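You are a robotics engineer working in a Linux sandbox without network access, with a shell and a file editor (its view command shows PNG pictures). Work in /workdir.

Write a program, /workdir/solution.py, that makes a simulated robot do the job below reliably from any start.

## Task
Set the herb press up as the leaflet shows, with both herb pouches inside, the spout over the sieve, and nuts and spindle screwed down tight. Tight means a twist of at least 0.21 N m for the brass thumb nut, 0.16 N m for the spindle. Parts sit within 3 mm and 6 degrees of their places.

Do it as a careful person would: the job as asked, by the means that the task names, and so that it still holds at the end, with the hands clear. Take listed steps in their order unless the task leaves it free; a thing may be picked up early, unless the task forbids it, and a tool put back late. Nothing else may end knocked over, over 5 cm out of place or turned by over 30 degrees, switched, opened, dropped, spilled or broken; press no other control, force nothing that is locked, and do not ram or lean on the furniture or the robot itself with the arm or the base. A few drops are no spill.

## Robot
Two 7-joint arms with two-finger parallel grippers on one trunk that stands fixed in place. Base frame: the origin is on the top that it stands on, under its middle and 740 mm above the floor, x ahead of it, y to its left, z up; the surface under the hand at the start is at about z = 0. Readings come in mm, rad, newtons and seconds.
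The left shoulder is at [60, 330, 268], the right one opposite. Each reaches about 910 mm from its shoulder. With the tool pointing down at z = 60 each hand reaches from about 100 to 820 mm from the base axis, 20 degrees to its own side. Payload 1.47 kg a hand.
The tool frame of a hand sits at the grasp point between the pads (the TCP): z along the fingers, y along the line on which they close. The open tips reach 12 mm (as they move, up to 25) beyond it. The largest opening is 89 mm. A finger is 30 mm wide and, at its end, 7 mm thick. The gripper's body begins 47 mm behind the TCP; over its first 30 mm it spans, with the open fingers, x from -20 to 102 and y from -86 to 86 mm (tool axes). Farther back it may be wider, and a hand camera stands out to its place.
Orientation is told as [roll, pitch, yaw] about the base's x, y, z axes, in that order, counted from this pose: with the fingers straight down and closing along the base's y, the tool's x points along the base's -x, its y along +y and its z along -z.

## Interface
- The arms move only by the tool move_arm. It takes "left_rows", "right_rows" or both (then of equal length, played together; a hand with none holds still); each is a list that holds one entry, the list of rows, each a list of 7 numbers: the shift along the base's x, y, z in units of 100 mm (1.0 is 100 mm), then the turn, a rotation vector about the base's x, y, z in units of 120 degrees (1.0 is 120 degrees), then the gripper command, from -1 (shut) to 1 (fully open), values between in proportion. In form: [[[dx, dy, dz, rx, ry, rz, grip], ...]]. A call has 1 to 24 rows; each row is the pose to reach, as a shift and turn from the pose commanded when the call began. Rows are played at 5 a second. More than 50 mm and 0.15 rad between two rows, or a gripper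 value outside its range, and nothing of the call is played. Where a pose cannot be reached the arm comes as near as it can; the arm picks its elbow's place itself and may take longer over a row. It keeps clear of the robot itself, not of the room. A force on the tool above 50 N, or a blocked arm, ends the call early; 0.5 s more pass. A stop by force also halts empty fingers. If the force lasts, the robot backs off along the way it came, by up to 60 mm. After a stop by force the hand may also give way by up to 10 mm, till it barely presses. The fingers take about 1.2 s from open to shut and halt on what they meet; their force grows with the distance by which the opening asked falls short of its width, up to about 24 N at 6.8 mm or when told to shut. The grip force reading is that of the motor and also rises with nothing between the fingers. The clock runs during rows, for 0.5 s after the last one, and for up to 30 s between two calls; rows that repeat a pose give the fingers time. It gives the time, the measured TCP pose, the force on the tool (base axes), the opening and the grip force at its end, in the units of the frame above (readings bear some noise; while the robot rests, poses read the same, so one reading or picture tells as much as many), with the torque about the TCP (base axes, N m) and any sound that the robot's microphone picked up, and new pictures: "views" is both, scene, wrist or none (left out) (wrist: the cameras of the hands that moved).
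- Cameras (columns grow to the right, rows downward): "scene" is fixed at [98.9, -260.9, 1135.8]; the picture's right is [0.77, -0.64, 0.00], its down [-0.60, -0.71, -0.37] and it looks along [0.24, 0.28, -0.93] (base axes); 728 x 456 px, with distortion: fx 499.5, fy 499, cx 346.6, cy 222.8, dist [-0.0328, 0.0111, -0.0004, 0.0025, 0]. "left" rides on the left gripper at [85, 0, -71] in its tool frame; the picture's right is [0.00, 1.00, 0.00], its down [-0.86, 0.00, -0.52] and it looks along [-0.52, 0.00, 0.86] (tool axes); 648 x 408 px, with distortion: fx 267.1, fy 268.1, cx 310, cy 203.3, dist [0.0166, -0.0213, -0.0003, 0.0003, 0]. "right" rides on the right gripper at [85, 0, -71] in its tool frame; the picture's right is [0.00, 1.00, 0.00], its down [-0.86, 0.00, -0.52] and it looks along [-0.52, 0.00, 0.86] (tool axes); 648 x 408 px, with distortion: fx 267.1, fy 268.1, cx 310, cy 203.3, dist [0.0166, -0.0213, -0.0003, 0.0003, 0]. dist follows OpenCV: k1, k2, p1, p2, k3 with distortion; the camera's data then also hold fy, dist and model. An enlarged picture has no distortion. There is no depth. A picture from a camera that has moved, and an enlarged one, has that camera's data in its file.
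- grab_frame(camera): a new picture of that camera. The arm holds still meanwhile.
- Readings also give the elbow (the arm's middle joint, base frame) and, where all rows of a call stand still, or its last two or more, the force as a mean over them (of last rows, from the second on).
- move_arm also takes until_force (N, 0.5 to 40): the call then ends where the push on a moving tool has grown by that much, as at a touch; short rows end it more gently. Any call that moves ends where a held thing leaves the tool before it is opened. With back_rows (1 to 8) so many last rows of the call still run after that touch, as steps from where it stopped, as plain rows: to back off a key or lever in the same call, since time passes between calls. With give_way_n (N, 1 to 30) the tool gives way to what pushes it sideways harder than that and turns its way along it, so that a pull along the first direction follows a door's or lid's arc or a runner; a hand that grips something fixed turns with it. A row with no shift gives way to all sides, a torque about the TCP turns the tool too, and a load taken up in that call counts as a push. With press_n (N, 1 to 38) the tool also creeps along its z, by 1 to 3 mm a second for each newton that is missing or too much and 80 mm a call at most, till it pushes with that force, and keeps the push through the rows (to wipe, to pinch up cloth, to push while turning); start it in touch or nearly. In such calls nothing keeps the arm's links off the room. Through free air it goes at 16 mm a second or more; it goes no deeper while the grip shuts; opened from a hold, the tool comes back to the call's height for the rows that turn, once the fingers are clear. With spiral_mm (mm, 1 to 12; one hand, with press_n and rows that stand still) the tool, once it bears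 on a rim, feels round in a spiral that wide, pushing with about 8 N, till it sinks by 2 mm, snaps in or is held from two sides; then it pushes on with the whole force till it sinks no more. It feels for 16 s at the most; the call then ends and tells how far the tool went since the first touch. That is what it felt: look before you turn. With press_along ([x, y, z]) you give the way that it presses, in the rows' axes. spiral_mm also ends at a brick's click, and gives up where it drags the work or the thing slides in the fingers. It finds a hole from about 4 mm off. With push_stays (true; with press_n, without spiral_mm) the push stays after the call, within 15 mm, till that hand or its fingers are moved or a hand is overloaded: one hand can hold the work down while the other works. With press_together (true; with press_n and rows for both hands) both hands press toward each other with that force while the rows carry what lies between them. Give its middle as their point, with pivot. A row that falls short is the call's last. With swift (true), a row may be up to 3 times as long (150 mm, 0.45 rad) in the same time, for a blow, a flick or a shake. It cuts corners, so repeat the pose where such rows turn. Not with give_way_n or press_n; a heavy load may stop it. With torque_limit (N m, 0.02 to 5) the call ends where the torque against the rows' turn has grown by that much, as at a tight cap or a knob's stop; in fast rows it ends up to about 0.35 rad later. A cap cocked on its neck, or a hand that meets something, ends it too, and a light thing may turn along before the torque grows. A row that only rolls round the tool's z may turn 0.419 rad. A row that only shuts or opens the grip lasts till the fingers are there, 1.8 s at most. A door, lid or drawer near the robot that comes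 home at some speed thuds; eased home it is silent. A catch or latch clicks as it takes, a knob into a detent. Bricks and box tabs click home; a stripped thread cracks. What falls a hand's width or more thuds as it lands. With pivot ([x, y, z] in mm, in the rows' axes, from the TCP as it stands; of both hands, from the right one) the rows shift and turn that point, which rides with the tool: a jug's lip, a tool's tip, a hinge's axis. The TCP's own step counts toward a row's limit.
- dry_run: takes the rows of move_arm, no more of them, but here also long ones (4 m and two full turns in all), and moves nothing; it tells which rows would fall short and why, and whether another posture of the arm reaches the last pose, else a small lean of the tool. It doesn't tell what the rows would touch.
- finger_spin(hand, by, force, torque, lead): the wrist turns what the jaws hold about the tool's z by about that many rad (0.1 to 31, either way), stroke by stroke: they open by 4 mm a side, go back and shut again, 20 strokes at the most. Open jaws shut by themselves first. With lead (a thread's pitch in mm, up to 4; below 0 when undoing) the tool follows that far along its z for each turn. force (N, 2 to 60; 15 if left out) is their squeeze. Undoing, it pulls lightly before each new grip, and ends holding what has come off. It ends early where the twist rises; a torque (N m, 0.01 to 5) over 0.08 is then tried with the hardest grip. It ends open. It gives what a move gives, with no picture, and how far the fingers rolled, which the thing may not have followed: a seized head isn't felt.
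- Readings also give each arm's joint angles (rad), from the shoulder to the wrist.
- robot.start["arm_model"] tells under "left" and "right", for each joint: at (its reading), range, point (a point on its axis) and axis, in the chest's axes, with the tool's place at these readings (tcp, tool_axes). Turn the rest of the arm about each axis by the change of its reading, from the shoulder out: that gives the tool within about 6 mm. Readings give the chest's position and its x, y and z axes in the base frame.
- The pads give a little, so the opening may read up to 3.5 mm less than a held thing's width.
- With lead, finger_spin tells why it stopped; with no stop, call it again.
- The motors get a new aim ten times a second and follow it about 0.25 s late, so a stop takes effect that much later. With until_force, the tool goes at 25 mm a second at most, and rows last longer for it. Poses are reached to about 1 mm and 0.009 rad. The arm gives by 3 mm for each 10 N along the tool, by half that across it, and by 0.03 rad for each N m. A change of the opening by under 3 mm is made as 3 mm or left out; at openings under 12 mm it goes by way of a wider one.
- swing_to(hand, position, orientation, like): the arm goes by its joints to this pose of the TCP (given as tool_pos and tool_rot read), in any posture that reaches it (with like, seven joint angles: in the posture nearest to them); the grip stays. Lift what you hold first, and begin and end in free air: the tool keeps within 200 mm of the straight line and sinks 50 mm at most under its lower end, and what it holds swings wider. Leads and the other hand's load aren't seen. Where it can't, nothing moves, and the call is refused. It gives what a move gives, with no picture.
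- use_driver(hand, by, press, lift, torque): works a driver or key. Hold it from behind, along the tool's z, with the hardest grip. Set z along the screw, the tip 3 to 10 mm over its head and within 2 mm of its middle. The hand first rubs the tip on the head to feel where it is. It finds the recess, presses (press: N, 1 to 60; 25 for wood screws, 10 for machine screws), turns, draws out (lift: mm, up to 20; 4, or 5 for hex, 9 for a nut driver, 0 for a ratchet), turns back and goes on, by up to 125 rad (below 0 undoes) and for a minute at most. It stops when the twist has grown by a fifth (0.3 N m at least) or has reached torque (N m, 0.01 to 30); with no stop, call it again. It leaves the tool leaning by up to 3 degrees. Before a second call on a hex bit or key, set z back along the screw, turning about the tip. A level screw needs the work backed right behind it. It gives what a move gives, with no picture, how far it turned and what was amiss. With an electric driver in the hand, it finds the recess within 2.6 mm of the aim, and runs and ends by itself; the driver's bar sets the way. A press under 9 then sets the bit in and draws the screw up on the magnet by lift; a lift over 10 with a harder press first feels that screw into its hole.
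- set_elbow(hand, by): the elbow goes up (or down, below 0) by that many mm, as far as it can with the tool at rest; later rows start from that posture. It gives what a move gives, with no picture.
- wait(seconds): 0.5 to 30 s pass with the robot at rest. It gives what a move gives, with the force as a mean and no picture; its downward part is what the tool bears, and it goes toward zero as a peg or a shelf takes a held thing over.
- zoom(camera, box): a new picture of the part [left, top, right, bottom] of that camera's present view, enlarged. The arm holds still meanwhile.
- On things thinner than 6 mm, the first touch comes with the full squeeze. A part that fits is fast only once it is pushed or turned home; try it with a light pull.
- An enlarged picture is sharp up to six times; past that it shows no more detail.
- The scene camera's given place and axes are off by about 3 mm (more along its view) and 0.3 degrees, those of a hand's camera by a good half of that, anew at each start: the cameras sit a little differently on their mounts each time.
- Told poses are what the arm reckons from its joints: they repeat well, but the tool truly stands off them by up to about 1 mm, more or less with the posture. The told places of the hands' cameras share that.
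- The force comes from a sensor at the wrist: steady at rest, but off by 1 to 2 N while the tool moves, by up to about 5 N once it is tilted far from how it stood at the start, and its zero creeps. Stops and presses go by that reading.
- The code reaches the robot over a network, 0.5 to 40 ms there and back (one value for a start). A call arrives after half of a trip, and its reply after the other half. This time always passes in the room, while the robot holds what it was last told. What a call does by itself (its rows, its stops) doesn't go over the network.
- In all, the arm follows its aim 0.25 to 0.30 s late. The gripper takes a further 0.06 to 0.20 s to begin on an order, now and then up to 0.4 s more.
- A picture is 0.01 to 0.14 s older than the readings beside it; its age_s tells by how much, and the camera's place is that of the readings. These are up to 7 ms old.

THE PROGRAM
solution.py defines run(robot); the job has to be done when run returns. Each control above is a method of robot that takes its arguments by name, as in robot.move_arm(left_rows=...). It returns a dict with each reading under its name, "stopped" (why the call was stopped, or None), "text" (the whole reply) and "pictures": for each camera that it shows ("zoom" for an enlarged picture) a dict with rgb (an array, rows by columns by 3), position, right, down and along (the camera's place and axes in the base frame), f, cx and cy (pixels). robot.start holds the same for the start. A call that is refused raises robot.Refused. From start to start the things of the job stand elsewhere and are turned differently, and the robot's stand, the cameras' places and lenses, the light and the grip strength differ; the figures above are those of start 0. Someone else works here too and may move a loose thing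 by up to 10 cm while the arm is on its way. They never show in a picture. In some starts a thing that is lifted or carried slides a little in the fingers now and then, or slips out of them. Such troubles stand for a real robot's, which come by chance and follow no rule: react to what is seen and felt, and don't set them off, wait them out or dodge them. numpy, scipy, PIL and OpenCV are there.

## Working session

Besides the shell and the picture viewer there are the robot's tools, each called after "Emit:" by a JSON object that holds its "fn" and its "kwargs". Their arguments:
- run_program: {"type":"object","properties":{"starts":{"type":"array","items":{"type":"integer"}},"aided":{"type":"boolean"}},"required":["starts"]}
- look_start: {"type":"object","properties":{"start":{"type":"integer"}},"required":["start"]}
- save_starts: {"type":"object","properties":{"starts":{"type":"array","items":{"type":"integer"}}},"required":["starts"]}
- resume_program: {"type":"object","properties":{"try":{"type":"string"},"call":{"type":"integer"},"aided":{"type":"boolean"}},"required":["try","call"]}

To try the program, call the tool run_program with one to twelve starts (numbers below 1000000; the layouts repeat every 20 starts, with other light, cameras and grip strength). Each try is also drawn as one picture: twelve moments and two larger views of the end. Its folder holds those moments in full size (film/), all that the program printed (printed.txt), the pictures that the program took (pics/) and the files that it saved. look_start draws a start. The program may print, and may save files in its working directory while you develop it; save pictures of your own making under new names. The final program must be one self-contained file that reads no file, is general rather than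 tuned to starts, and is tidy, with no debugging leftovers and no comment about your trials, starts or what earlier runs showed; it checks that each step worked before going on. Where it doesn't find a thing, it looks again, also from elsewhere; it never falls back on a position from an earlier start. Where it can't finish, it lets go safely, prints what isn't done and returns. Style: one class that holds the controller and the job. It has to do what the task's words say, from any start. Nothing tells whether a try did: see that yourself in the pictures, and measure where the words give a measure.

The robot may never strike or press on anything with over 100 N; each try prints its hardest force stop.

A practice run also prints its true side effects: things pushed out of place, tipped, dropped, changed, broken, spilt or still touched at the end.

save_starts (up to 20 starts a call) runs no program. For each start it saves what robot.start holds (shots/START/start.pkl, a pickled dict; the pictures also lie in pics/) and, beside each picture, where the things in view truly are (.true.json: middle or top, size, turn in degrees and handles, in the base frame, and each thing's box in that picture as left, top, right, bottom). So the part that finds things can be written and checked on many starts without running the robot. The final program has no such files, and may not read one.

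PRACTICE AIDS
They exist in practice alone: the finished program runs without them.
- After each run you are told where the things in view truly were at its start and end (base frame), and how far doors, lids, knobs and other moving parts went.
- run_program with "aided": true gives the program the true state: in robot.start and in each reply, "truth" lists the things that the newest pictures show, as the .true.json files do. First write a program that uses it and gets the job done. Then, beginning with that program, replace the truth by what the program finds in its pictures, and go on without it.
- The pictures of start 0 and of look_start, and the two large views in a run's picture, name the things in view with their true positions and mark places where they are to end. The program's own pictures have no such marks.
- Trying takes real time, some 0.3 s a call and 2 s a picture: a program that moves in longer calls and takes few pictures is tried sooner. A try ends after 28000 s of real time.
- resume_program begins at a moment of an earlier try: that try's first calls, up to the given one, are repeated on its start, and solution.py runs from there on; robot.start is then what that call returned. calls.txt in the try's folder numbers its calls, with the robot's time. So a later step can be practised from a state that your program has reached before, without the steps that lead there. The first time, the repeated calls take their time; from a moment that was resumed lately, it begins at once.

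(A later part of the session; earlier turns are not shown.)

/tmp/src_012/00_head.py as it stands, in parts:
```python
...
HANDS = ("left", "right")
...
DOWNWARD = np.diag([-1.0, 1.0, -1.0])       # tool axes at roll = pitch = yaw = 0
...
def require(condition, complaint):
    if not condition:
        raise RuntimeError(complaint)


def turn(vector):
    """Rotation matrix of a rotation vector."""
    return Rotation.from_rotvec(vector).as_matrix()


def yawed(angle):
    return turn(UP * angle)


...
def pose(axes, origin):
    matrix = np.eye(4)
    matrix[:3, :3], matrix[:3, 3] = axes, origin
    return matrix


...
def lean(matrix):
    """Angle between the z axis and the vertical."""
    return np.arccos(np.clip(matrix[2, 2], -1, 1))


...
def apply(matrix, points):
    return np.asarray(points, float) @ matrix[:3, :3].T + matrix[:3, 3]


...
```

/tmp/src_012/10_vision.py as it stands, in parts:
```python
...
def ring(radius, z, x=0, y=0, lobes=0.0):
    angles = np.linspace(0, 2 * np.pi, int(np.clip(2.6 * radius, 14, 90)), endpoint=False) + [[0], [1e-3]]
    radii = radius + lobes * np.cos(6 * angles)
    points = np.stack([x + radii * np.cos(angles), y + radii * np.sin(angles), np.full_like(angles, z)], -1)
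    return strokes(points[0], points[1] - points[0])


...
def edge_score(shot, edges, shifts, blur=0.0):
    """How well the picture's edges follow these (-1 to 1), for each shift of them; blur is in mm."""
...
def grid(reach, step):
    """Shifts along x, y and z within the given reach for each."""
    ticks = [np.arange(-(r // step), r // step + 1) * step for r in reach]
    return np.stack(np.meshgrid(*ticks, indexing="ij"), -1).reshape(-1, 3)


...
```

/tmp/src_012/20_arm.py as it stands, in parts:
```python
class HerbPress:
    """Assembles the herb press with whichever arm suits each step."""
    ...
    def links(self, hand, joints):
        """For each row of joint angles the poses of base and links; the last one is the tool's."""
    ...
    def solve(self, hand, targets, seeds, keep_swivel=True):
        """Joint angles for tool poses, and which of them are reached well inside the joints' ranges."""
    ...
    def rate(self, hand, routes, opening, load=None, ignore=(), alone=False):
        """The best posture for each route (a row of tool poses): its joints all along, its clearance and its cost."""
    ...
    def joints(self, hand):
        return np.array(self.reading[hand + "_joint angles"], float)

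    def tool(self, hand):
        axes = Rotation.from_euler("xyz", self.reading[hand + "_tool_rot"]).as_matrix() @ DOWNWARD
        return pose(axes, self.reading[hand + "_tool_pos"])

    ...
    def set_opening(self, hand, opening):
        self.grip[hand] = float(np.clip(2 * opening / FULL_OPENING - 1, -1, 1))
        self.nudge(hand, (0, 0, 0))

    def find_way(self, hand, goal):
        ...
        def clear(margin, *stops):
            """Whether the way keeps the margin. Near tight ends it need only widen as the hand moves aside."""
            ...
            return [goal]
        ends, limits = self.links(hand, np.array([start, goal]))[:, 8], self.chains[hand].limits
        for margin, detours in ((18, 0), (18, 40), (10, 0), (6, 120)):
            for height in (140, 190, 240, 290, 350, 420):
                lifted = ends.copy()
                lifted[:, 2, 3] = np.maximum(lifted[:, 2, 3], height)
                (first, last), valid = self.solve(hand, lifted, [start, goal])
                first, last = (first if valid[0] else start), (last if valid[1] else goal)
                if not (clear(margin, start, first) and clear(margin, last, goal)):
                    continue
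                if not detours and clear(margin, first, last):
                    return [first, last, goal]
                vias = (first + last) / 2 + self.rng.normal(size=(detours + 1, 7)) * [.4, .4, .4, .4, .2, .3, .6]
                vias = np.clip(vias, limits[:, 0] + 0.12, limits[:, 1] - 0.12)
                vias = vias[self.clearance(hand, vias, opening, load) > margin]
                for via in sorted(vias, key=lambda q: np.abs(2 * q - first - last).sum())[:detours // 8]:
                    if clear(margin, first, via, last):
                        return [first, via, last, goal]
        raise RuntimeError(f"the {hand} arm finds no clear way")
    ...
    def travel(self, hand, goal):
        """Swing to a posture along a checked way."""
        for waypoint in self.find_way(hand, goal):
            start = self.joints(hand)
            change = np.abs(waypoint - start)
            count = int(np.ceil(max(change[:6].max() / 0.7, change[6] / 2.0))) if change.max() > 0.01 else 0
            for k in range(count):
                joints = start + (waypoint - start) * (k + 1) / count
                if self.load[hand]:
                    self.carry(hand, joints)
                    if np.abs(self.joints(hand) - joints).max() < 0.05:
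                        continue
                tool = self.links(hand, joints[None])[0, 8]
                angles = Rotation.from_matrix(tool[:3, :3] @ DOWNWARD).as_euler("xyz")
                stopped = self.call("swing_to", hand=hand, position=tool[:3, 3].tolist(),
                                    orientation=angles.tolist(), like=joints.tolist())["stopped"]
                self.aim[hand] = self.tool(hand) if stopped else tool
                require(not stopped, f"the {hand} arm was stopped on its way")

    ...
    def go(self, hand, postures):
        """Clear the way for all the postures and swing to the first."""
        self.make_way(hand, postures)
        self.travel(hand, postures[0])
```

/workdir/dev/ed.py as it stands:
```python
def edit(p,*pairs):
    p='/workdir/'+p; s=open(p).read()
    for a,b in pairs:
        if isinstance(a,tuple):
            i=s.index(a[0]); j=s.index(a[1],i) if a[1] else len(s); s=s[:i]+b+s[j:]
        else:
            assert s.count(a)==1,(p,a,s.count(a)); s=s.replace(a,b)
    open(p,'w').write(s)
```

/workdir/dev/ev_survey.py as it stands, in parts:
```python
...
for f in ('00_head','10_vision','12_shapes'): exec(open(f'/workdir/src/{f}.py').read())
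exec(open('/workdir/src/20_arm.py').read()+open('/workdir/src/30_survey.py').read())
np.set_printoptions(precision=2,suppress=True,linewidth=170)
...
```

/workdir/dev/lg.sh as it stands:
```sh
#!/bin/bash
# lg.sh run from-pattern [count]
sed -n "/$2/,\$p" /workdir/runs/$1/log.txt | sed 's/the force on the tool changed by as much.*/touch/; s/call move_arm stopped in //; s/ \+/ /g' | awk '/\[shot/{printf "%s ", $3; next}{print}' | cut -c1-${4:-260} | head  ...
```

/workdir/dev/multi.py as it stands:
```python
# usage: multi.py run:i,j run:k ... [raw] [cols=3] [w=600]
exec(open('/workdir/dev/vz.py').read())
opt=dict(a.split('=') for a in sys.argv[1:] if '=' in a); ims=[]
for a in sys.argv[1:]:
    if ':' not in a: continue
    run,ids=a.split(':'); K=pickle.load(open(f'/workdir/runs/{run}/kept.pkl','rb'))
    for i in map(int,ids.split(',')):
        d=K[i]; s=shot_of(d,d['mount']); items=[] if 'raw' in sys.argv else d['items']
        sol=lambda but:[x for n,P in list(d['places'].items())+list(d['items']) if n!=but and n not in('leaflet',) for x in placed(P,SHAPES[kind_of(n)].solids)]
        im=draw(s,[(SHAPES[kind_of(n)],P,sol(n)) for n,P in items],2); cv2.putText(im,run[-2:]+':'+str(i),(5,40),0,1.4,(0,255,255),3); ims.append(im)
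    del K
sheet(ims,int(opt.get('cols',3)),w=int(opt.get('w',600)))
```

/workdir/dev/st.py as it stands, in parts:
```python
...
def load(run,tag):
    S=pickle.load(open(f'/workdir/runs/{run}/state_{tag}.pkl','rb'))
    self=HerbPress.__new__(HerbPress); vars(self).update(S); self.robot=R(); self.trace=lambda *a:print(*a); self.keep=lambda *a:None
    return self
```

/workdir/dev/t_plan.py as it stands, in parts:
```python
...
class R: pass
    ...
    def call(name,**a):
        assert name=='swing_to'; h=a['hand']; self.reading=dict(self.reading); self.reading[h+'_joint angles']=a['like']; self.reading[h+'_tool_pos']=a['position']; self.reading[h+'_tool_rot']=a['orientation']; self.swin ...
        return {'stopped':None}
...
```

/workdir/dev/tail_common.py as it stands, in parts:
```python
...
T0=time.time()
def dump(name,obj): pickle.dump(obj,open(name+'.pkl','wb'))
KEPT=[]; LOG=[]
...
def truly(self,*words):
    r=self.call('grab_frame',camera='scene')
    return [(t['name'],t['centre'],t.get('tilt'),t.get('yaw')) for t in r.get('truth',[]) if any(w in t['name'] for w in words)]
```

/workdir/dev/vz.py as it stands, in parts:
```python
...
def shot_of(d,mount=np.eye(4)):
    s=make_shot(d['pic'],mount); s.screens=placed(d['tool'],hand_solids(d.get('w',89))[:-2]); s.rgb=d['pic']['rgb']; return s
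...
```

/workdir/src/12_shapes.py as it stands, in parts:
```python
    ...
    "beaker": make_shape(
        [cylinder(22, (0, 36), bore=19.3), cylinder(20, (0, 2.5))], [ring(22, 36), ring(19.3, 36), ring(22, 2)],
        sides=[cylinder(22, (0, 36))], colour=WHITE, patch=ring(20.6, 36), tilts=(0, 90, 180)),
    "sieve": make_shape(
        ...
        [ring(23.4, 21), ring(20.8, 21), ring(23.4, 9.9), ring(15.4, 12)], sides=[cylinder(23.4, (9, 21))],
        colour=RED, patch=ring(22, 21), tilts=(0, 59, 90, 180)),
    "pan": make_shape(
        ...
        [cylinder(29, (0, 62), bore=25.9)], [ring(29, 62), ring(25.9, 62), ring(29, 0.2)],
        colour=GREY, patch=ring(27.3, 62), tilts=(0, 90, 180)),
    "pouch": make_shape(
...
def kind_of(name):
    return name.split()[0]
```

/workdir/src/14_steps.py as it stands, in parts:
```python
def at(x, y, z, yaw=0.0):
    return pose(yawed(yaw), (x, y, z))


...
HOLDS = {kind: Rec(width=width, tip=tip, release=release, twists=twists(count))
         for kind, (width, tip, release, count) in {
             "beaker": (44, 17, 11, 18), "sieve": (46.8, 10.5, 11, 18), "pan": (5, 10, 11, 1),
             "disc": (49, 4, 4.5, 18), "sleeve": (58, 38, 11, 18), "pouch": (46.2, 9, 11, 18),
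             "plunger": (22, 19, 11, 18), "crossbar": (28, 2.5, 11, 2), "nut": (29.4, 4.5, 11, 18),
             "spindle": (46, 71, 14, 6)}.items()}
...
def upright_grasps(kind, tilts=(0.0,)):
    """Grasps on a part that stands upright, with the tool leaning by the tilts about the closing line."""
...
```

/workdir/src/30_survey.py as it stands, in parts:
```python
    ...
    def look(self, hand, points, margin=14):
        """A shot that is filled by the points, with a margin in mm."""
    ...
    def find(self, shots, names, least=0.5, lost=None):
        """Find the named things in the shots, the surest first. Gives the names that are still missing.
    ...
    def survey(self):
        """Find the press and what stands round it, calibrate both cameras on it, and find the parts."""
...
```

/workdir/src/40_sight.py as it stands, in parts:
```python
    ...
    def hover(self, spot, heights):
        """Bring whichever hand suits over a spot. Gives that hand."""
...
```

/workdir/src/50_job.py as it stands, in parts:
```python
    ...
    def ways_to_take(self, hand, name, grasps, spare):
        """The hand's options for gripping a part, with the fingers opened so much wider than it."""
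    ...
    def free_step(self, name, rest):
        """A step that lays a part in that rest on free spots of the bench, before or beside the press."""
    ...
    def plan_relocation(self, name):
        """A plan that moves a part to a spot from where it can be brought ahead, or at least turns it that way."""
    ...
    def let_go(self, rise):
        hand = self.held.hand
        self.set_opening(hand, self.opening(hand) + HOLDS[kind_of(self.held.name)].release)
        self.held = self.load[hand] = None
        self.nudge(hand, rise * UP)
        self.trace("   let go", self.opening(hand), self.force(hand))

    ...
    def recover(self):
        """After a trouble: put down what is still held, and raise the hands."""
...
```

View /workdir/dev/a.png

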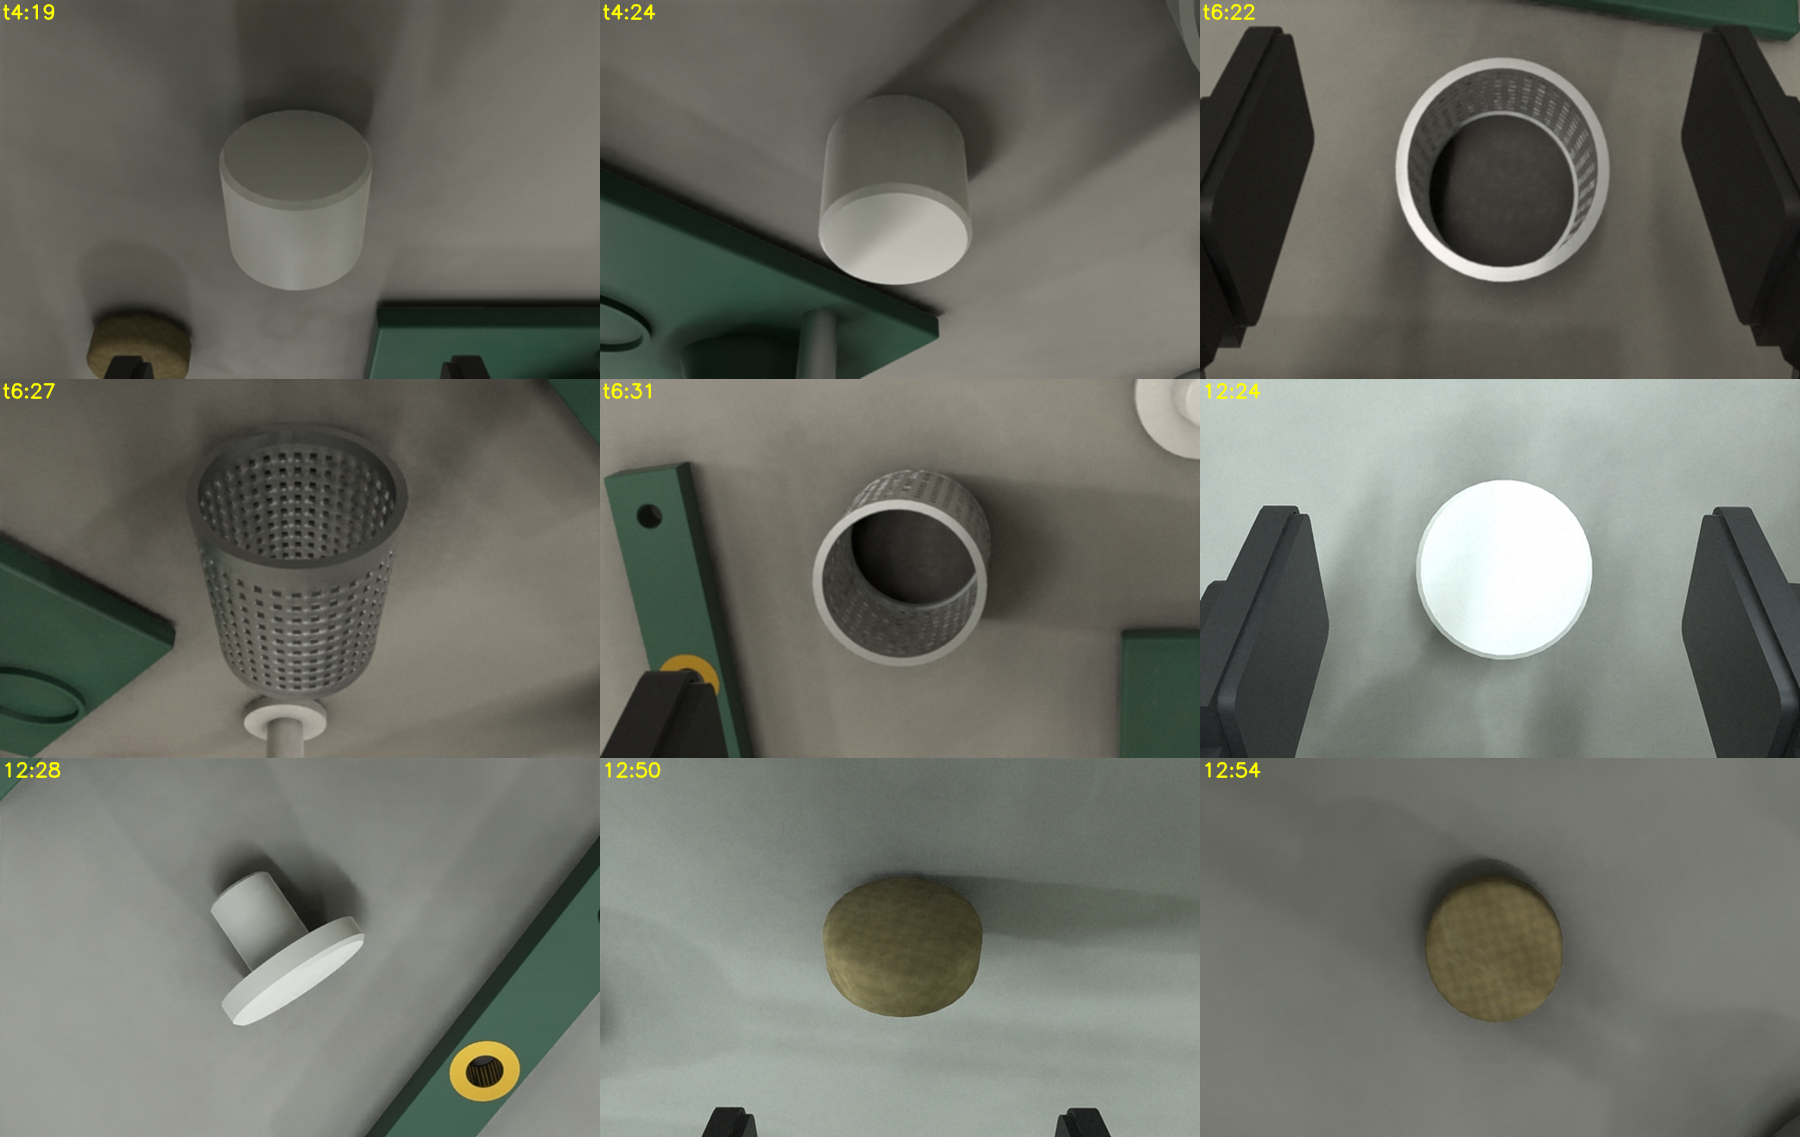

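```bash
cd /workdir && tail -12 runs/015_start4/log.txt | cut -c1-170; cat runs/015_start*/log.txt | grep carried | python -c "
import sys,re,numpy as np
A=[]
for l in sys.stdin:
    m=re.findall(r'\[([^\]]*)\]',l); A.append([float(x) for x in m[0].split()]+[np.linalg.norm([float(x) for x in m[1].split()])])
A=np.abs(np.array(A)); print(len(A)); print(np.percentile(A,[50,90,100],axis=0).round(2))"
```

```text
178   [shot 25 ]
178    seen [370.54  89.22  35.66] [-0.35 -0.32 -0.28] 3.14 0.81
180    grip 44.0 26.6 [0.3 0.1 0.9] [-0.09 -0.03  0.44]
182    lifted 44.0 26.5 [0.5 0.2 0.5]
183    carried 2 [-0.01 -0.    0.01  0.   -0.01 -0.    0.  ] [-0.23 -0.35 -0.1 ]
186    carried 13 [ 0.22  0.01 -0.27  0.02  0.12 -0.08 -0.07] [ 0.47 -0.16 -0.43]
190    carried 13 [ 0.19  0.01 -0.26  0.02  0.13 -0.1  -0.06] [-0.07  0.44 -0.1 ]
190   call swing_to stopped (right hand): the held thing left the tool; the commanded pose is now the measured one
192 ERROR beaker RuntimeError('the right arm was stopped on its way')
195    let go 10.8 [0.6 0.6 0.8]
195 ERROR sieve RuntimeError('no plan')
195 ERROR disc RuntimeError('no plan')
64
[[0.12 0.01 0.15 0.   0.02 0.01 0.02 0.62]
 [0.48 0.04 0.48 0.01 0.11 0.04 0.08 0.84]
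 [0.79 0.11 0.81 0.02 0.29 0.1  0.23 1.14]]
```

```bash
cd /workdir && python - <<'EOF'
exec(open('dev/ed.py').read())
edit('src/20_arm.py',
('''                if not (clear(margin, start, first) and clear(margin, last, goal)):
                    continue
''','''                if not clear(margin, last, goal):
                    continue
                if load and not detours:        # a load stays low for as long as it can
                    vias = start + np.outer((0.7, 0.5, 0.3), last - start)
                    low = self.links(hand, vias)[:, 8]
                    low[:, 2, 3] = ends[0, 2, 3]
                    vias, valid = self.solve(hand, low, vias)
                    for via in vias[valid]:
                        if clear(margin, start, via, last):
                            return [via, last, goal]
                if not clear(margin, start, first):
                    continue
'''),
("if np.abs(self.joints(hand) - joints).max() < 0.05:","if np.abs(self.joints(hand) - joints).max() < 0.08:"))
edit('src/12_shapes.py',
("[ring(22, 36), ring(19.3, 36), ring(22, 2)]","[ring(22, 36), ring(19.3, 36), ring(22, 2), ring(20, 0)]"),
("tilts=(0, 59, 90, 180)","tilts=(0, 90, 180)"),
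("patch=ring(27.3, 62), tilts=(0, 90, 180)","patch=ring(27.3, 62), tilts=(0, 90)"))
EOF
cat > dev/t_flip.py <<'EOF'
def truth_near(self,name):
    return [t for t in self.reading.get('truth',[]) if kind_of(name) in t['name']]
DATA=[]
def observe(self,name):
    spot=self.last_seen[name]*[1,1,0]
    T=truly(self,kind_of(name)); self.trace('TRUTH',name,T)
    if T: spot=np.array(min(T,key=lambda t:np.linalg.norm(t[1]-spot))[1])*[1,1,0]
    shot=self.look(self.hover(spot+self.rng.uniform(-30,30,3),(240,290)),spot[None],140)
    DATA.append((name,shot.index,T)); dump('data',DATA)
    self.find([shot],[name],0.5,kind_of(name))
    self.look(shot.hand,spot[None],40)
def flip(self,name):
    kind=kind_of(name); hold=HOLDS[kind]
    grasps=upright_grasps(kind,(0.5,-0.5) if kind not in('nut','crossbar','disc') else (0,0.3,-0.3) if kind=='disc' else (0,))
    takes=sorted((t for h in HANDS for t in self.ways_to_take(h,name,grasps,16)),key=lambda t:t.cost)
    spots={tuple(s[:2,3].round()) for s in self.free_step(name,np.eye(4)).seats}
    for take in takes[:6]:
        h=take.hand
        routes=[[at(x,y,135,a)@pose(turn([0,t,0]),(0,0,0))@DOWNWARD.dot(np.eye(3)).tolist() ] for x,y in [] for a in [] for t in []]
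        routes=[]
        for x,y in spots:
            for a in np.arange(0,6.2,0.5):
                for t in (1.6,-1.6,1.8,-1.8,2.0,-2.0):
                    T=pose(yawed(a)@turn([0,t,0])@DOWNWARD,(x,y,150 if abs(t)<1.7 else 190))
                    routes.append([T])
        opts=self.rate(h,routes,hold.width+30,alone=True)
        opts=[o for o in opts if o.gap>20]
        if not opts: continue
        o=max(opts,key=lambda o:lean(o.route[0]@np.linalg.inv(take.grasp.tool))-0.02*o.cost)
        self.trace('take',name,h,'release tilt',np.degrees(lean(o.route[0]@np.linalg.inv(take.grasp.tool))),o.route[0][:3,3])
        self.go(h,np.vstack([take.joints,o.joints])); self.take(name,take); self.travel(h,o.joints[0])
        self.look(h,self.tool(h)[None,:3,3],50)
        self.last_seen[name]=self.tool(h)[:3,3]; self.let_go(0); self.set_opening(h,89); self.call('wait',seconds=1.5)
        return observe(self,name)
    raise RuntimeError('no plan')
def do(self,name,plan):
    take,put=plan
    self.trace('take',name,take.hand,round(take.gap),round(put.gap),'tilt',round(np.degrees(lean(self.places[name]))),'->',round(np.degrees(lean(put.seat))),put.seat[:3,3])
    self.go(take.hand,np.vstack([take.joints,put.joints])); self.take(name,take); self.put(put)
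def run(robot):
    self=HerbPress(robot)
    try:
        self.survey()
        b=[t for t in robot.start['truth'] if 'beaker' in t['name']][0]['centre'][0]
        todo={513:['sieve','nut 1','nut 2'],346:['disc','nut 1','sieve'],674:['nut 1','sieve','disc','spindle'],255:['nut 1','disc','sieve','crossbar']}[round(b)]
        for name in todo:
            try:
                self.recover()
                flip(self,name)
                for _ in range(3):
                    if lean(self.places[name])<(2 if name=='spindle' else 0.2) or name=='disc' and lean(self.places[name])>2: break
                    plan=self.plan_relocation(name); require(plan,'no righting')
                    do(self,name,plan); observe(self,name)
            except (RuntimeError,KeyError) as e: self.trace('ERROR',name,repr(e))
    except Exception as e: print(traceback.format_exc()[-700:])
    dump('kept',KEPT); print('real',round(time.time()-T0))
EOF
sed -i '/for x,y in \[\] for a/d' dev/t_flip.py; ./build.sh t_flip; python dev/t_plan.py 4 14
```

```text
4 9 s 80 swings [MOVE pouch 2 [179. 209.] l30/36 tilt 0.50 w46+16 to [430. 190.]] STAND r24/36 0.6
14 6 s 80 swings beaker r8/13 STAND r13/24 0.8
```

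Emit:
{"fn": "run_program", "kwargs": {"starts": [4,6,12,14], "aided": true}}

```text
start 4: the program ran to its end; ended at 234 s after 156 calls; force stops 0; side effects: none; picture: runs/016_start4/film.png
truly, at the start (base frame, mm): white beaker middle [513.0, 263.0, 18.0], turned -100.0 degrees; red sieve middle [425.0, 308.0, 11.0], turned -168.0 degrees; drip pan middle [378.0, 213.0, 12.0], turned -88.0 degrees; drain disc middle [506.0, 160.0, 5.0], turned -51.0 degrees; perforated sleeve middle [648.0, 80.0, 31.0], turned -28.0 degrees; herb pouch middle [176.0, -2.0, 10.0], turned -17.0 degrees; herb pouch middle [179.0, 209.0, 10.0], turned 81.0 degrees; white plunger middle [410.0, -277.0, 18.0], turned 74.0 degrees; green crossbar middle [332.0, -394.0, 8.0], turned -158.0 degrees; brass thumb nut middle [486.0, -245.0, 38.0], turned 90.0 degrees; brass thumb nut middle [486.0, -295.0, 38.0], turned 90.0 degrees; spindle middle [143.0, -238.0, 23.0], turned 94.0 degrees; press frame middle [369.0, -60.0, 95.0], turned -90.0 degrees; press leaflet middle [633.0, -316.0, 133.0], turned -88.0 degrees
truly, at the end (base frame, mm): 
real 482

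start 6: the program ran to its end; ended at 179 s after 122 calls; force stops 0; side effects: none; picture: runs/016_start6/film.png
truly, at the start (base frame, mm): white beaker middle [346.0, 281.0, 18.0], turned -79.0 degrees; red sieve middle [208.0, 30.0, 11.0], turned -28.0 degrees; drip pan middle [335.0, 126.0, 12.0], turned 101.0 degrees; drain disc middle [114.0, 172.0, 5.0], turned 49.0 degrees; perforated sleeve middle [346.0, -221.0, 31.0], turned 95.0 degrees; herb pouch middle [422.0, 289.0, 10.0], turned -87.0 degrees; herb pouch middle [510.0, 159.0, 10.0], turned 177.0 degrees; white plunger middle [192.0, -119.0, 18.0], turned 156.0 degrees; green crossbar middle [304.0, -319.0, 8.0], turned -172.0 degrees; brass thumb nut middle [486.0, -245.0, 38.0], turned 90.0 degrees; brass thumb nut middle [485.0, -295.0, 38.0], turned 97.0 degrees; spindle middle [503.0, -8.0, 23.0], turned 162.0 degrees; press frame middle [369.0, -60.0, 95.0], turned -90.0 degrees; press leaflet middle [637.0, -353.0, 133.0], turned -91.0 degrees
truly, at the end (base frame, mm): 
real 383

start 12: the program ran to its end; ended at 368 s after 251 calls; force stops 0; side effects: none; picture: runs/016_start12/film.png
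truly, at the start (base frame, mm): white beaker middle [674.0, 48.0, 18.0], turned 86.0 degrees; red sieve middle [272.0, 204.0, 11.0], turned -32.0 degrees; drip pan middle [395.0, 99.0, 12.0], turned -83.0 degrees; drain disc middle [123.0, 148.0, 5.0], turned 127.0 degrees; perforated sleeve middle [524.0, 27.0, 31.0], turned 142.0 degrees; herb pouch middle [353.0, 275.0, 10.0], turned -149.0 degrees; herb pouch middle [612.0, 245.0, 10.0], turned 29.0 degrees; white plunger middle [284.0, -223.0, 18.0], turned -113.0 degrees; green crossbar middle [350.0, -317.0, 8.0], turned 17.0 degrees; brass thumb nut middle [486.0, -245.0, 38.0], turned 90.0 degrees; brass thumb nut middle [486.0, -295.0, 38.0], turned 90.0 degrees; spindle middle [486.0, -350.0, 48.0], turned 90.0 degrees; press frame middle [369.0, -60.0, 95.0], turned -90.0 degrees; press leaflet middle [648.0, -320.0, 133.0], turned -91.0 degrees
truly, at the end (base frame, mm): white beaker middle [674.0, 48.0, 18.0], turned 86.0 degrees; red sieve middle [451.0, -205.0, 12.0], turned 120.0 degrees; drip pan middle [395.0, 99.0, 12.0], turned -83.0 degrees; drain disc middle [229.0, 131.0, 5.0], turned 72.0 degrees; perforated sleeve middle [524.0, 27.0, 31.0], turned 142.0 degrees; herb pouch middle [353.0, 275.0, 10.0], turned -149.0 degrees; herb pouch middle [612.0, 245.0, 10.0], turned 29.0 degrees; white plunger middle [284.0, -223.0, 18.0], turned -113.0 degrees; green crossbar middle [350.0, -317.0, 8.0], turned 17.0 degrees; brass thumb nut middle [489.0, 233.0, 15.0], turned 44.0 degrees; brass thumb nut middle [486.0, -295.0, 38.0], turned 90.0 degrees; spindle middle [40.0, -131.0, 16.0], turned -94.0 degrees; press frame middle [369.0, -60.0, 95.0], turned -90.0 degrees
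real 782

start 14: the program ran to its end; ended at 327 s after 222 calls; force stops 0; side effects: none; picture: runs/016_start14/film.png
truly, at the start (base frame, mm): white beaker middle [255.0, 230.0, 18.0], turned -109.0 degrees; red sieve middle [164.0, -18.0, 11.0], turned 168.0 degrees; drip pan middle [362.0, 171.0, 12.0], turned -10.0 degrees; drain disc middle [486.0, 253.0, 5.0], turned 63.0 degrees; perforated sleeve middle [583.0, -34.0, 31.0], turned -24.0 degrees; herb pouch middle [563.0, 127.0, 10.0], turned -142.0 degrees; herb pouch middle [515.0, 342.0, 10.0], turned -99.0 degrees; white plunger middle [285.0, -255.0, 18.0], turned -1.0 degrees; green crossbar middle [400.0, -320.0, 8.0], turned 100.0 degrees; brass thumb nut middle [486.0, -245.0, 38.0], turned 90.0 degrees; brass thumb nut middle [486.0, -295.0, 38.0], turned 90.0 degrees; spindle middle [483.0, -500.0, 23.0], turned -105.0 degrees; press frame middle [369.0, -60.0, 95.0], turned -90.0 degrees
truly, at the end (base frame, mm): 
real 692
```

```bash
cd /workdir && for s in 4 6 12 14; do echo == $s; dev/lg.sh 016_start$s "take " 300 190 | grep -v "carried\|lifted\|let go\|touch\|seen\| load"; done
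```

```text
== 4
38 take sieve left release tilt 131.78029288008935 [250. 110. 190.]
72 grip 46.4 27.5 [0.1 0.1 0.2] [-0.39 -0.28 0.16]
89 TRUTH sieve [('red sieve', [199.0, 77.0, 11.0], 180, -179.0)]
17 95 found sieve [199.43 76.02 10.46] 180 0.61
18 95 take sieve right 18 31 tilt 180 -> 90 [310. 120.29 27.04]
114 grip 46.9 27.5 [-0.3 -0.4 0. ] [0.22 0.15 0.72]
124 row 2 (right hand): the held thing left the tool; the commanded pose is now the measured one
125 ERROR sieve RuntimeError('the right arm was stopped on its way')
128 take nut 1 right release tilt 103.13240312354819 [510. 70. 190.]
143 grip 29.3 28.2 [0. 0.3 0.2] [ 0.14 -0.08 0.35]
162 TRUTH nut 1 []
24 169 found nut 1 [571.59 61.56 8.02] 180 0.86
25 169 take nut 1 left 18 22 tilt 180 -> 90 [510. -22.21 18.7 ]
185 grip 29.7 28.4 [0.1 0.4 0.5] [-0.07 0.07 -0.06]
197 row 4 (left hand): the held thing left the tool; the commanded pose is now the measured one
198 ERROR nut 1 RuntimeError('the left arm was stopped on its way')
202 take nut 2 right release tilt 103.13240312354819 [ 230. -330. 190.]
212 grip 29.9 28.4 [ 0.1 -0.1 0. ] [ 0.15 -0.1 0.64]
229 TRUTH nut 2 []
31 234 found nut 2 [ 132.76 -295.42 8. ] 180 0.81
32 234 ERROR nut 2 RuntimeError('no righting')
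== 6
35 take disc left release tilt 120.32113697747289 [230. 270. 190.]
75 grip 48.7 22.5 [-0.2 -0.3 0.5] [ 0.06 -0.33 -0.14]
94 TRUTH disc [('drain disc', [287.0, 256.0, 5.0], 180, -95.0)]
17 102 found disc [286.93 255.29 4.47] 0 0.83
18 102 take nut 1 right release tilt 103.13240312354819 [ 230. -230. 190.]
116 grip 29.9 22.9 [1.2 0.4 0.7] [ 0.17 -0.03 -0.13]
137 TRUTH nut 1 [('brass thumb nut', [486.0, -245.0, 38.0], 0, 90.0), ('brass thumb nut', [224.0, -307.0, 17.0], 127, 6.0)]
22 23 141 ERROR nut 1 KeyError('nut 1')
141 take sieve right release tilt 131.78029288008935 [ 230. -230. 190.]
153 grip 46.4 22.5 [0.3 0. 0.2] [-0.23 -0. 0.23]
175 TRUTH sieve []
27 28 179 ERROR sieve KeyError('sieve')
== 12
35 take nut 1 right release tilt 103.13240312354819 [490. 230. 190.]
66 grip 29.6 21.7 [ 0.3 0. -0.4] [-0.24 -0.07 0.04]
89 TRUTH nut 1 [('brass thumb nut', [617.0, 294.0, 8.0], 180, -44.0), ('brass thumb nut', [486.0, -295.0, 38.0], 0, 90.0)]
17 99 found nut 1 [617.54 294.8 8.04] 180 0.82
18 99 take nut 1 left 4 25 tilt 180 -> 90 [515.66 164.58 18.7 ]
111 grip 29.2 21.5 [1. 0.2 0.9] [ 0.12 -0.46 0.56]
129 down [ 0.12 0.26 -1.42] [ 1.1 -0.1 0.7] 29.2
132 TRUTH nut 1 [('brass thumb nut', [509.0, 171.0, 15.0], 90, -134.0), ('brass thumb nut', [486.0, -295.0, 38.0], 0, 90.0)]
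22 134 found nut 1 [509.2 171.28 14.68] 90 0.58
23 134 take nut 1 left 20 47 tilt 90 -> 17 [490. 267.88 6.33]
152 grip 28.9 21.8 [-0.4 0.6 0.6] [-0.44 -0.09 0.41]
26 165 alternative 0.75 0.84 [-0.13 4.66 -2.61]
173 down [-0.45 0.2 -2.5 ] [ 0.4 0. -0.5] 28.9
176 TRUTH nut 1 [('brass thumb nut', [489.0, 265.0, 8.0], 0, -133.0), ('brass thumb nut', [486.0, -295.0, 38.0], 0, 90.0)]
27 177 found nut 1 [488.85 265.89 8.03] 180 0.82
28 177 take nut 1 left 18 27 tilt 180 -> 90 [495.66 224.58 18.7 ]
192 grip 29.6 22.4 [0.6 0. 0.6] [-0.31 -0.32 -0.03]
211 down [-0.18 0.1 -1.17] [0.6 0. 0.6] 29.6
214 TRUTH nut 1 [('brass thumb nut', [489.0, 233.0, 15.0], 90, 44.0), ('brass thumb nut', [486.0, -295.0, 38.0], 0, 90.0)]
32 216 found nut 1 [490.08 232.68 14.68] 90 0.65
33 216 take sieve left release tilt 131.78029288008935 [510. -70. 190.]
230 grip 46.4 21.6 [ 0.8 -0.1 0.7] [-0.25 0.26 0.05]
249 TRUTH sieve [('red sieve', [451.0, -205.0, 12.0], 176, 120.0)]
37 256 found sieve [ 451.14 -204.19 10.63] 180 0.63
38 256 take sieve right 3 19 tilt 180 -> 90 [250. 159.74 27.04]
263 ERROR sieve RuntimeError('it is no longer where it was')
263 take disc right release tilt 120.32113697747289 [ 370. -230. 190.]
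285 grip 48.8 22.0 [ 0.8 0. -0.2] [-0.19 -0.23 -0.05]
299 ERROR disc RuntimeError('move_arm was refused: row 10 steps farther than a row can; nothing moved')
322 down [-0.02 -0.14 0.16] [ 0.4 0.2 -0.3] 48.8
325 take spindle right release tilt 131.78029288008935 [230. -90. 190.]
43 334 block [ 1.28 -0.56 0.03] 0.84
44 339 block [ 0.03 -0.28 -0.1 ] 0.81
343 grip 45.2 21.6 [-0.2 0.7 -1. ] [-2.43 0.38 0.98]
361 TRUTH spindle [('spindle', [40.0, -131.0, 16.0], 76, -94.0)]
46 367 found spindle [ 65.16 -143.56 22.92] 91 0.59
47 
== 14
39 take nut 1 right release tilt 103.13240312354819 [230. 110. 190.]
68 grip 29.6 27.7 [-0.1 -0.2 0.3] [-0.09 -0.06 -0.38]
90 TRUTH nut 1 [('brass thumb nut', [486.0, -245.0, 38.0], 0, 90.0), ('brass thumb nut', [230.0, 61.0, 8.0], 0, 178.0)]
17 100 found nut 1 [229.86 60.53 7.98] 180 0.88
18 100 take nut 1 left 13 27 tilt 180 -> 90 [455.66 115.69 18.7 ]
119 grip 28.9 27.6 [-0.2 0.3 0.6] [-0.28 -0.03 0.14]
21 132 alternative 0.61 0.71 [-0.17 -1.04 2.48]
140 down [-0.28 -0.04 2.44] [-0.1 0.4 0.9] 28.9
142 TRUTH nut 1 [('brass thumb nut', [486.0, -245.0, 38.0], 0, 90.0), ('brass thumb nut', [423.0, 94.0, 8.0], 0, 24.0)]
22 148 found nut 1 [422.96 93.93 8. ] 180 0.82
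23 148 take nut 1 left 15 26 tilt 180 -> 90 [478. 110.03 18.7 ]
166 grip 29.6 27.9 [0. 0.3 0.5] [-0.47 0.13 -0.1 ]
26 177 alternative 0.54 0.73 [-4.66 -0.24 -0.47]
186 down [ 0.21 -0.31 1.38] [-0.4 0.2 1.1] 29.6
188 TRUTH nut 1 [('brass thumb nut', [486.0, -245.0, 38.0], 0, 90.0), ('brass thumb nut', [449.0, 110.0, 8.0], 0, -156.0)]
27 196 found nut 1 [450.08 110.55 8. ] 0 0.8
28 196 take disc right release tilt 120.32113697747289 [510. 230. 190.]
208 grip 48.4 26.8 [ 0.1 -0.2 0.4] [ 0.68 -0.41 0.05]
231 TRUTH disc []
32 242 found disc [494.11 189.23 4.63] 180 0.52
33 242 take sieve right release tilt 131.78029288008935 [ 230. -170. 190.]
257 grip 46.4 27.8 [-0.1 0.2 -0.1] [-0.52 -0.16 0.14]
272 TRUTH sieve []
37 38 280 ERROR sieve KeyError('sieve')
280 take crossbar right release tilt 103.13240312354819 [ 370. -330. 190.]
296 grip 27.9 28.2 [-0.7 -0.4 0.2] [-0.66 -0.22 -0.04]
316 TRUTH crossbar []
42 326 found crossbar [ 341.66 -264.52 7.93] 0 0.58
43 
```

```bash
cd /workdir && python dev/multi.py 016_start4:18,25 016_start6:18,23,27 016_start12:18,23,28,38 016_start14:18,33,37 raw cols=4 w=480
```

```text
(no output)
```

View /workdir/dev/a.png

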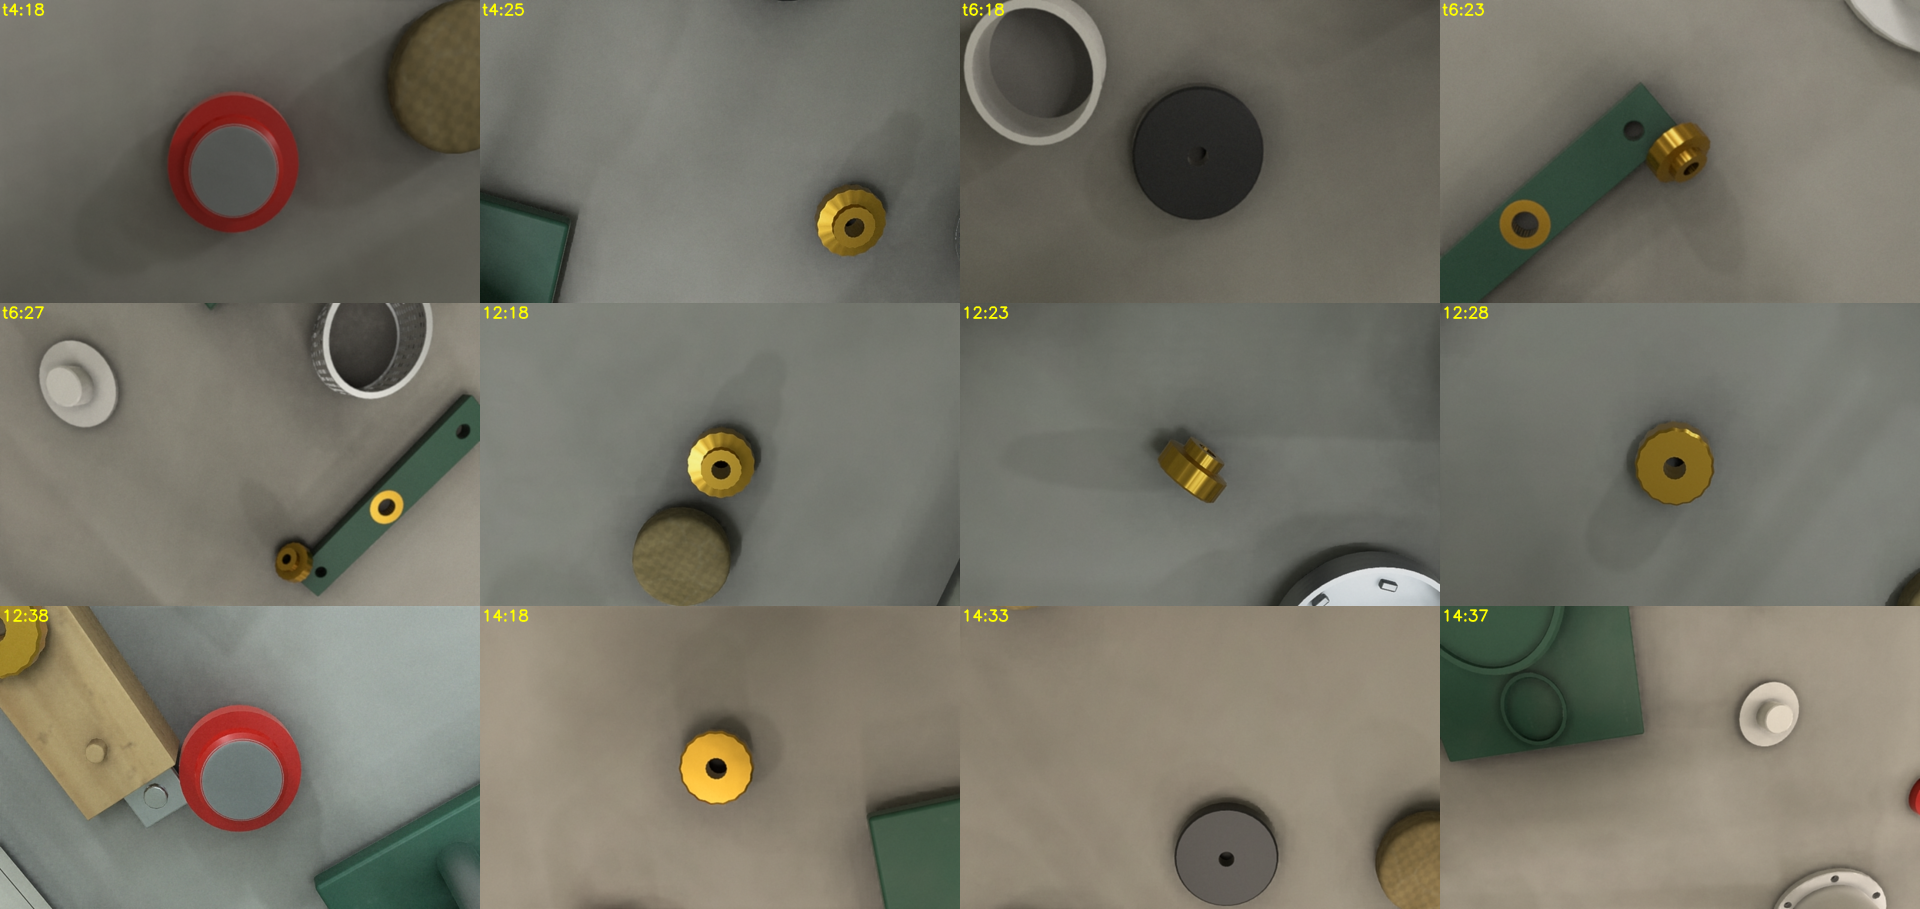

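```bash
cd /workdir && python dev/multi.py 012_start4:26,27 016_start6:18 016_start4:19,26 016_start12:19,24 016_start14:43 016_start12:47 cols=3 w=640
```

```text
(no output)
```

View /workdir/dev/a.png

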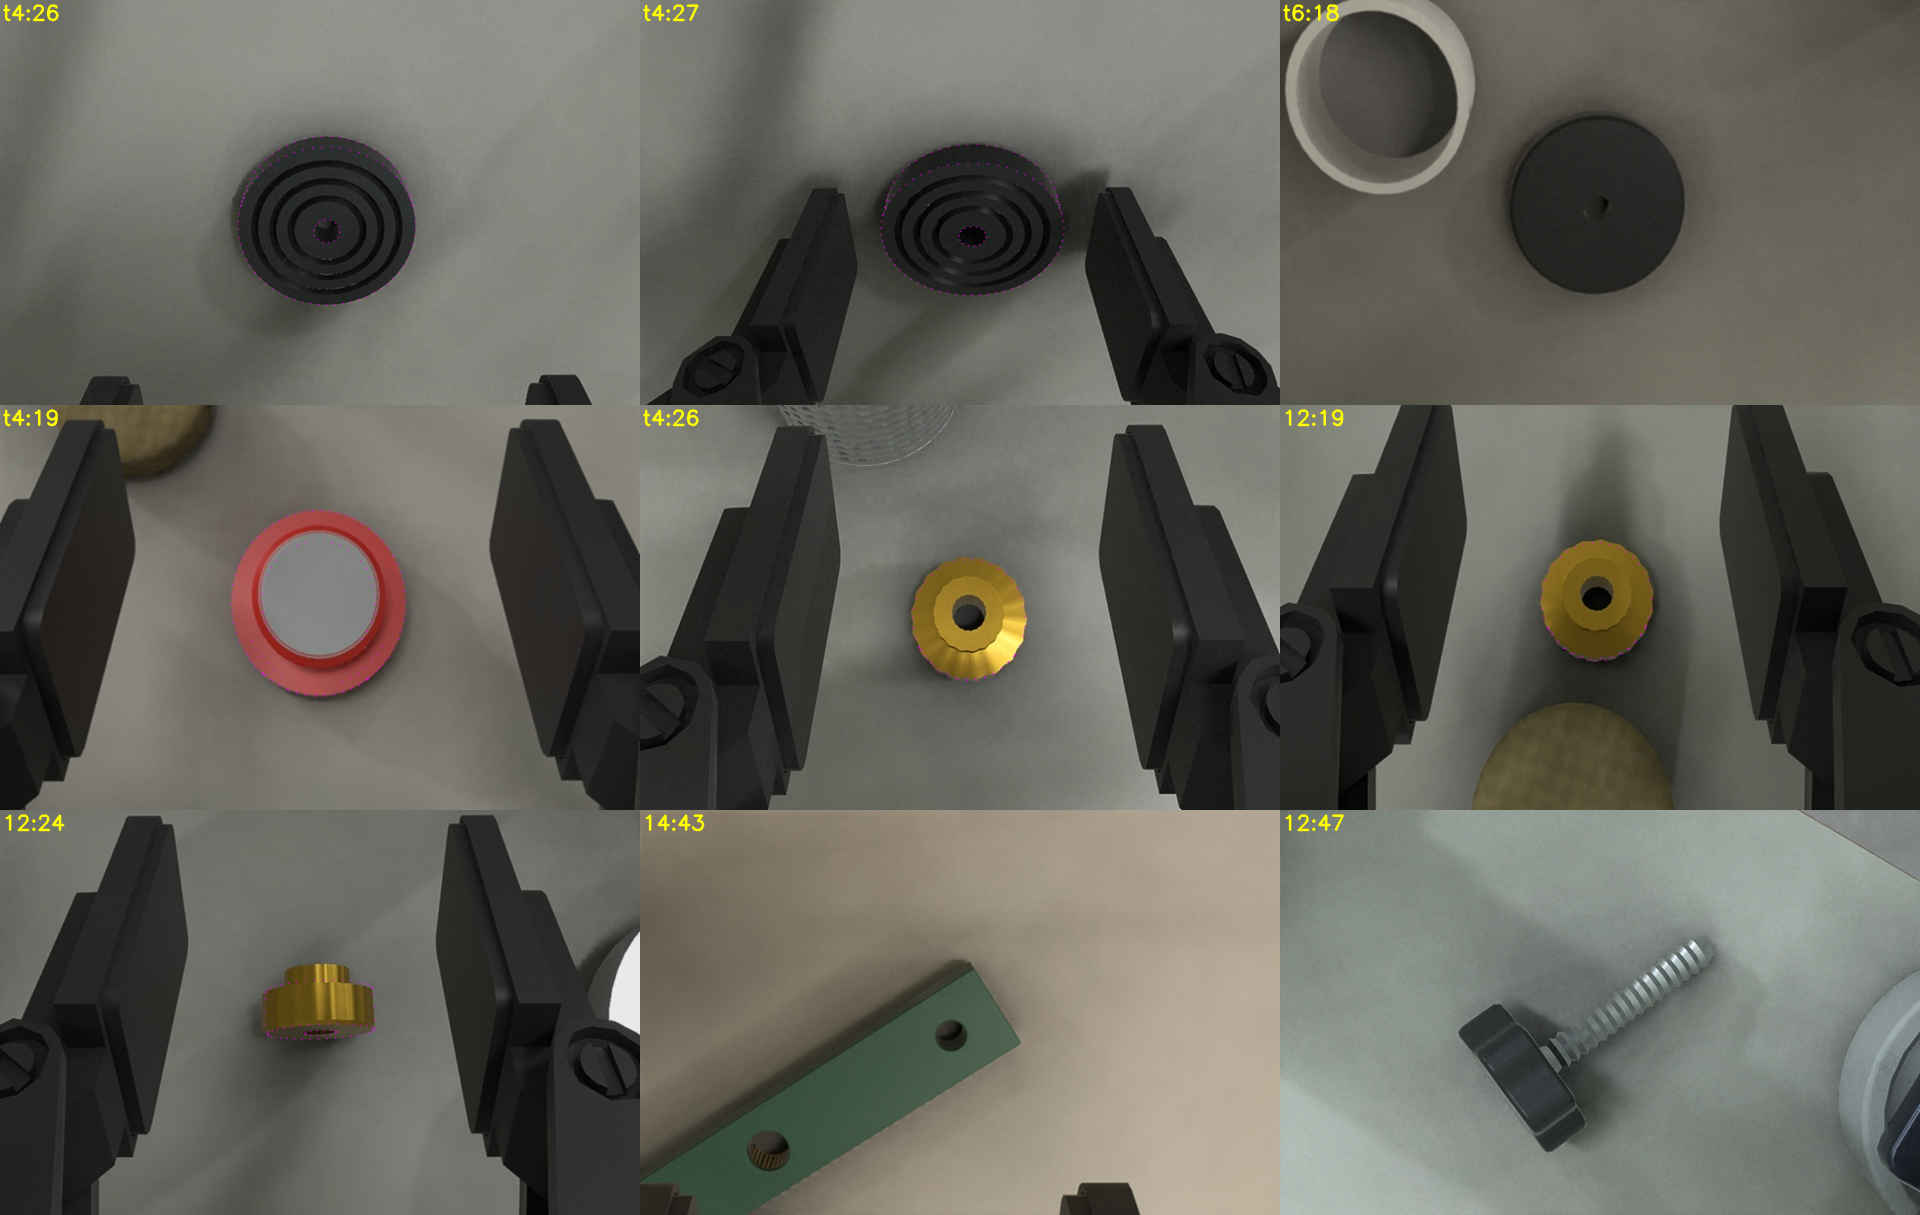

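```bash
cd /workdir && cat > dev/an16.py <<'EOF'
# radial edge profile on a given plane
exec(open('/workdir/dev/vz.py').read())
def prof(run,i,z,rs,flip=False):
    K=pickle.load(open(f'/workdir/runs/{run}/kept.pkl','rb')); d=K[i]; s=shot_of(d,d['mount']); n,P=d['items'][-1]
    v=np.array([edge_score(s,apply(P,ring(r,z)),grid((.6,.6,0),.3)).max() for r in rs])
    pk=[(round(rs[k],1),round(v[k],2)) for k in range(1,len(v)-1) if v[k]>=v[k-1] and v[k]>v[k+1] and v[k]>.2]
    print(run,i,n,*[f'{a}:{b:.2f}' for a,b in pk])
for run,i in (('012_start4',26),('012_start4',27)): prof(run,i,9,np.arange(2,26,.1))
prof('016_start4',19,0,np.arange(10,22,.1))
prof('016_start4',26,0,np.arange(2,12,.1)); prof('016_start12',19,0,np.arange(2,12,.1))
prof('015_start4',24,0,np.arange(17,24,.1))
EOF
python dev/an16.py
```

```text
012_start4 26 disc 3.7:0.59 9.0:0.84 9.8:0.69 10.8:0.82 14.0:0.85 14.3:0.80 14.8:0.72 15.4:0.74 15.8:0.83 19.0:0.83 19.4:0.78 19.9:0.72 20.8:0.86 24.4:0.75
012_start4 27 disc 3.7:0.85 8.9:0.78 9.9:0.54 10.9:0.81 13.9:0.76 14.8:0.59 15.0:0.59 15.7:0.77 18.9:0.80 19.8:0.69 20.8:0.77 24.3:0.69
016_start4 19 sieve 15.8:0.83 16.3:0.71 17.2:0.80 20.0:0.20 20.7:0.23
016_start4 26 nut 1 2.6:0.45 3.3:0.58 3.8:0.42 4.3:0.79 9.0:0.71
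016_start12 19 nut 1 3.1:0.55 3.8:0.40 4.3:0.72 8.3:0.30 9.0:0.69 10.1:0.24
015_start4 24 beaker 20.6:0.69 23.1:0.27 23.4:0.27 23.6:0.26 23.8:0.26
```

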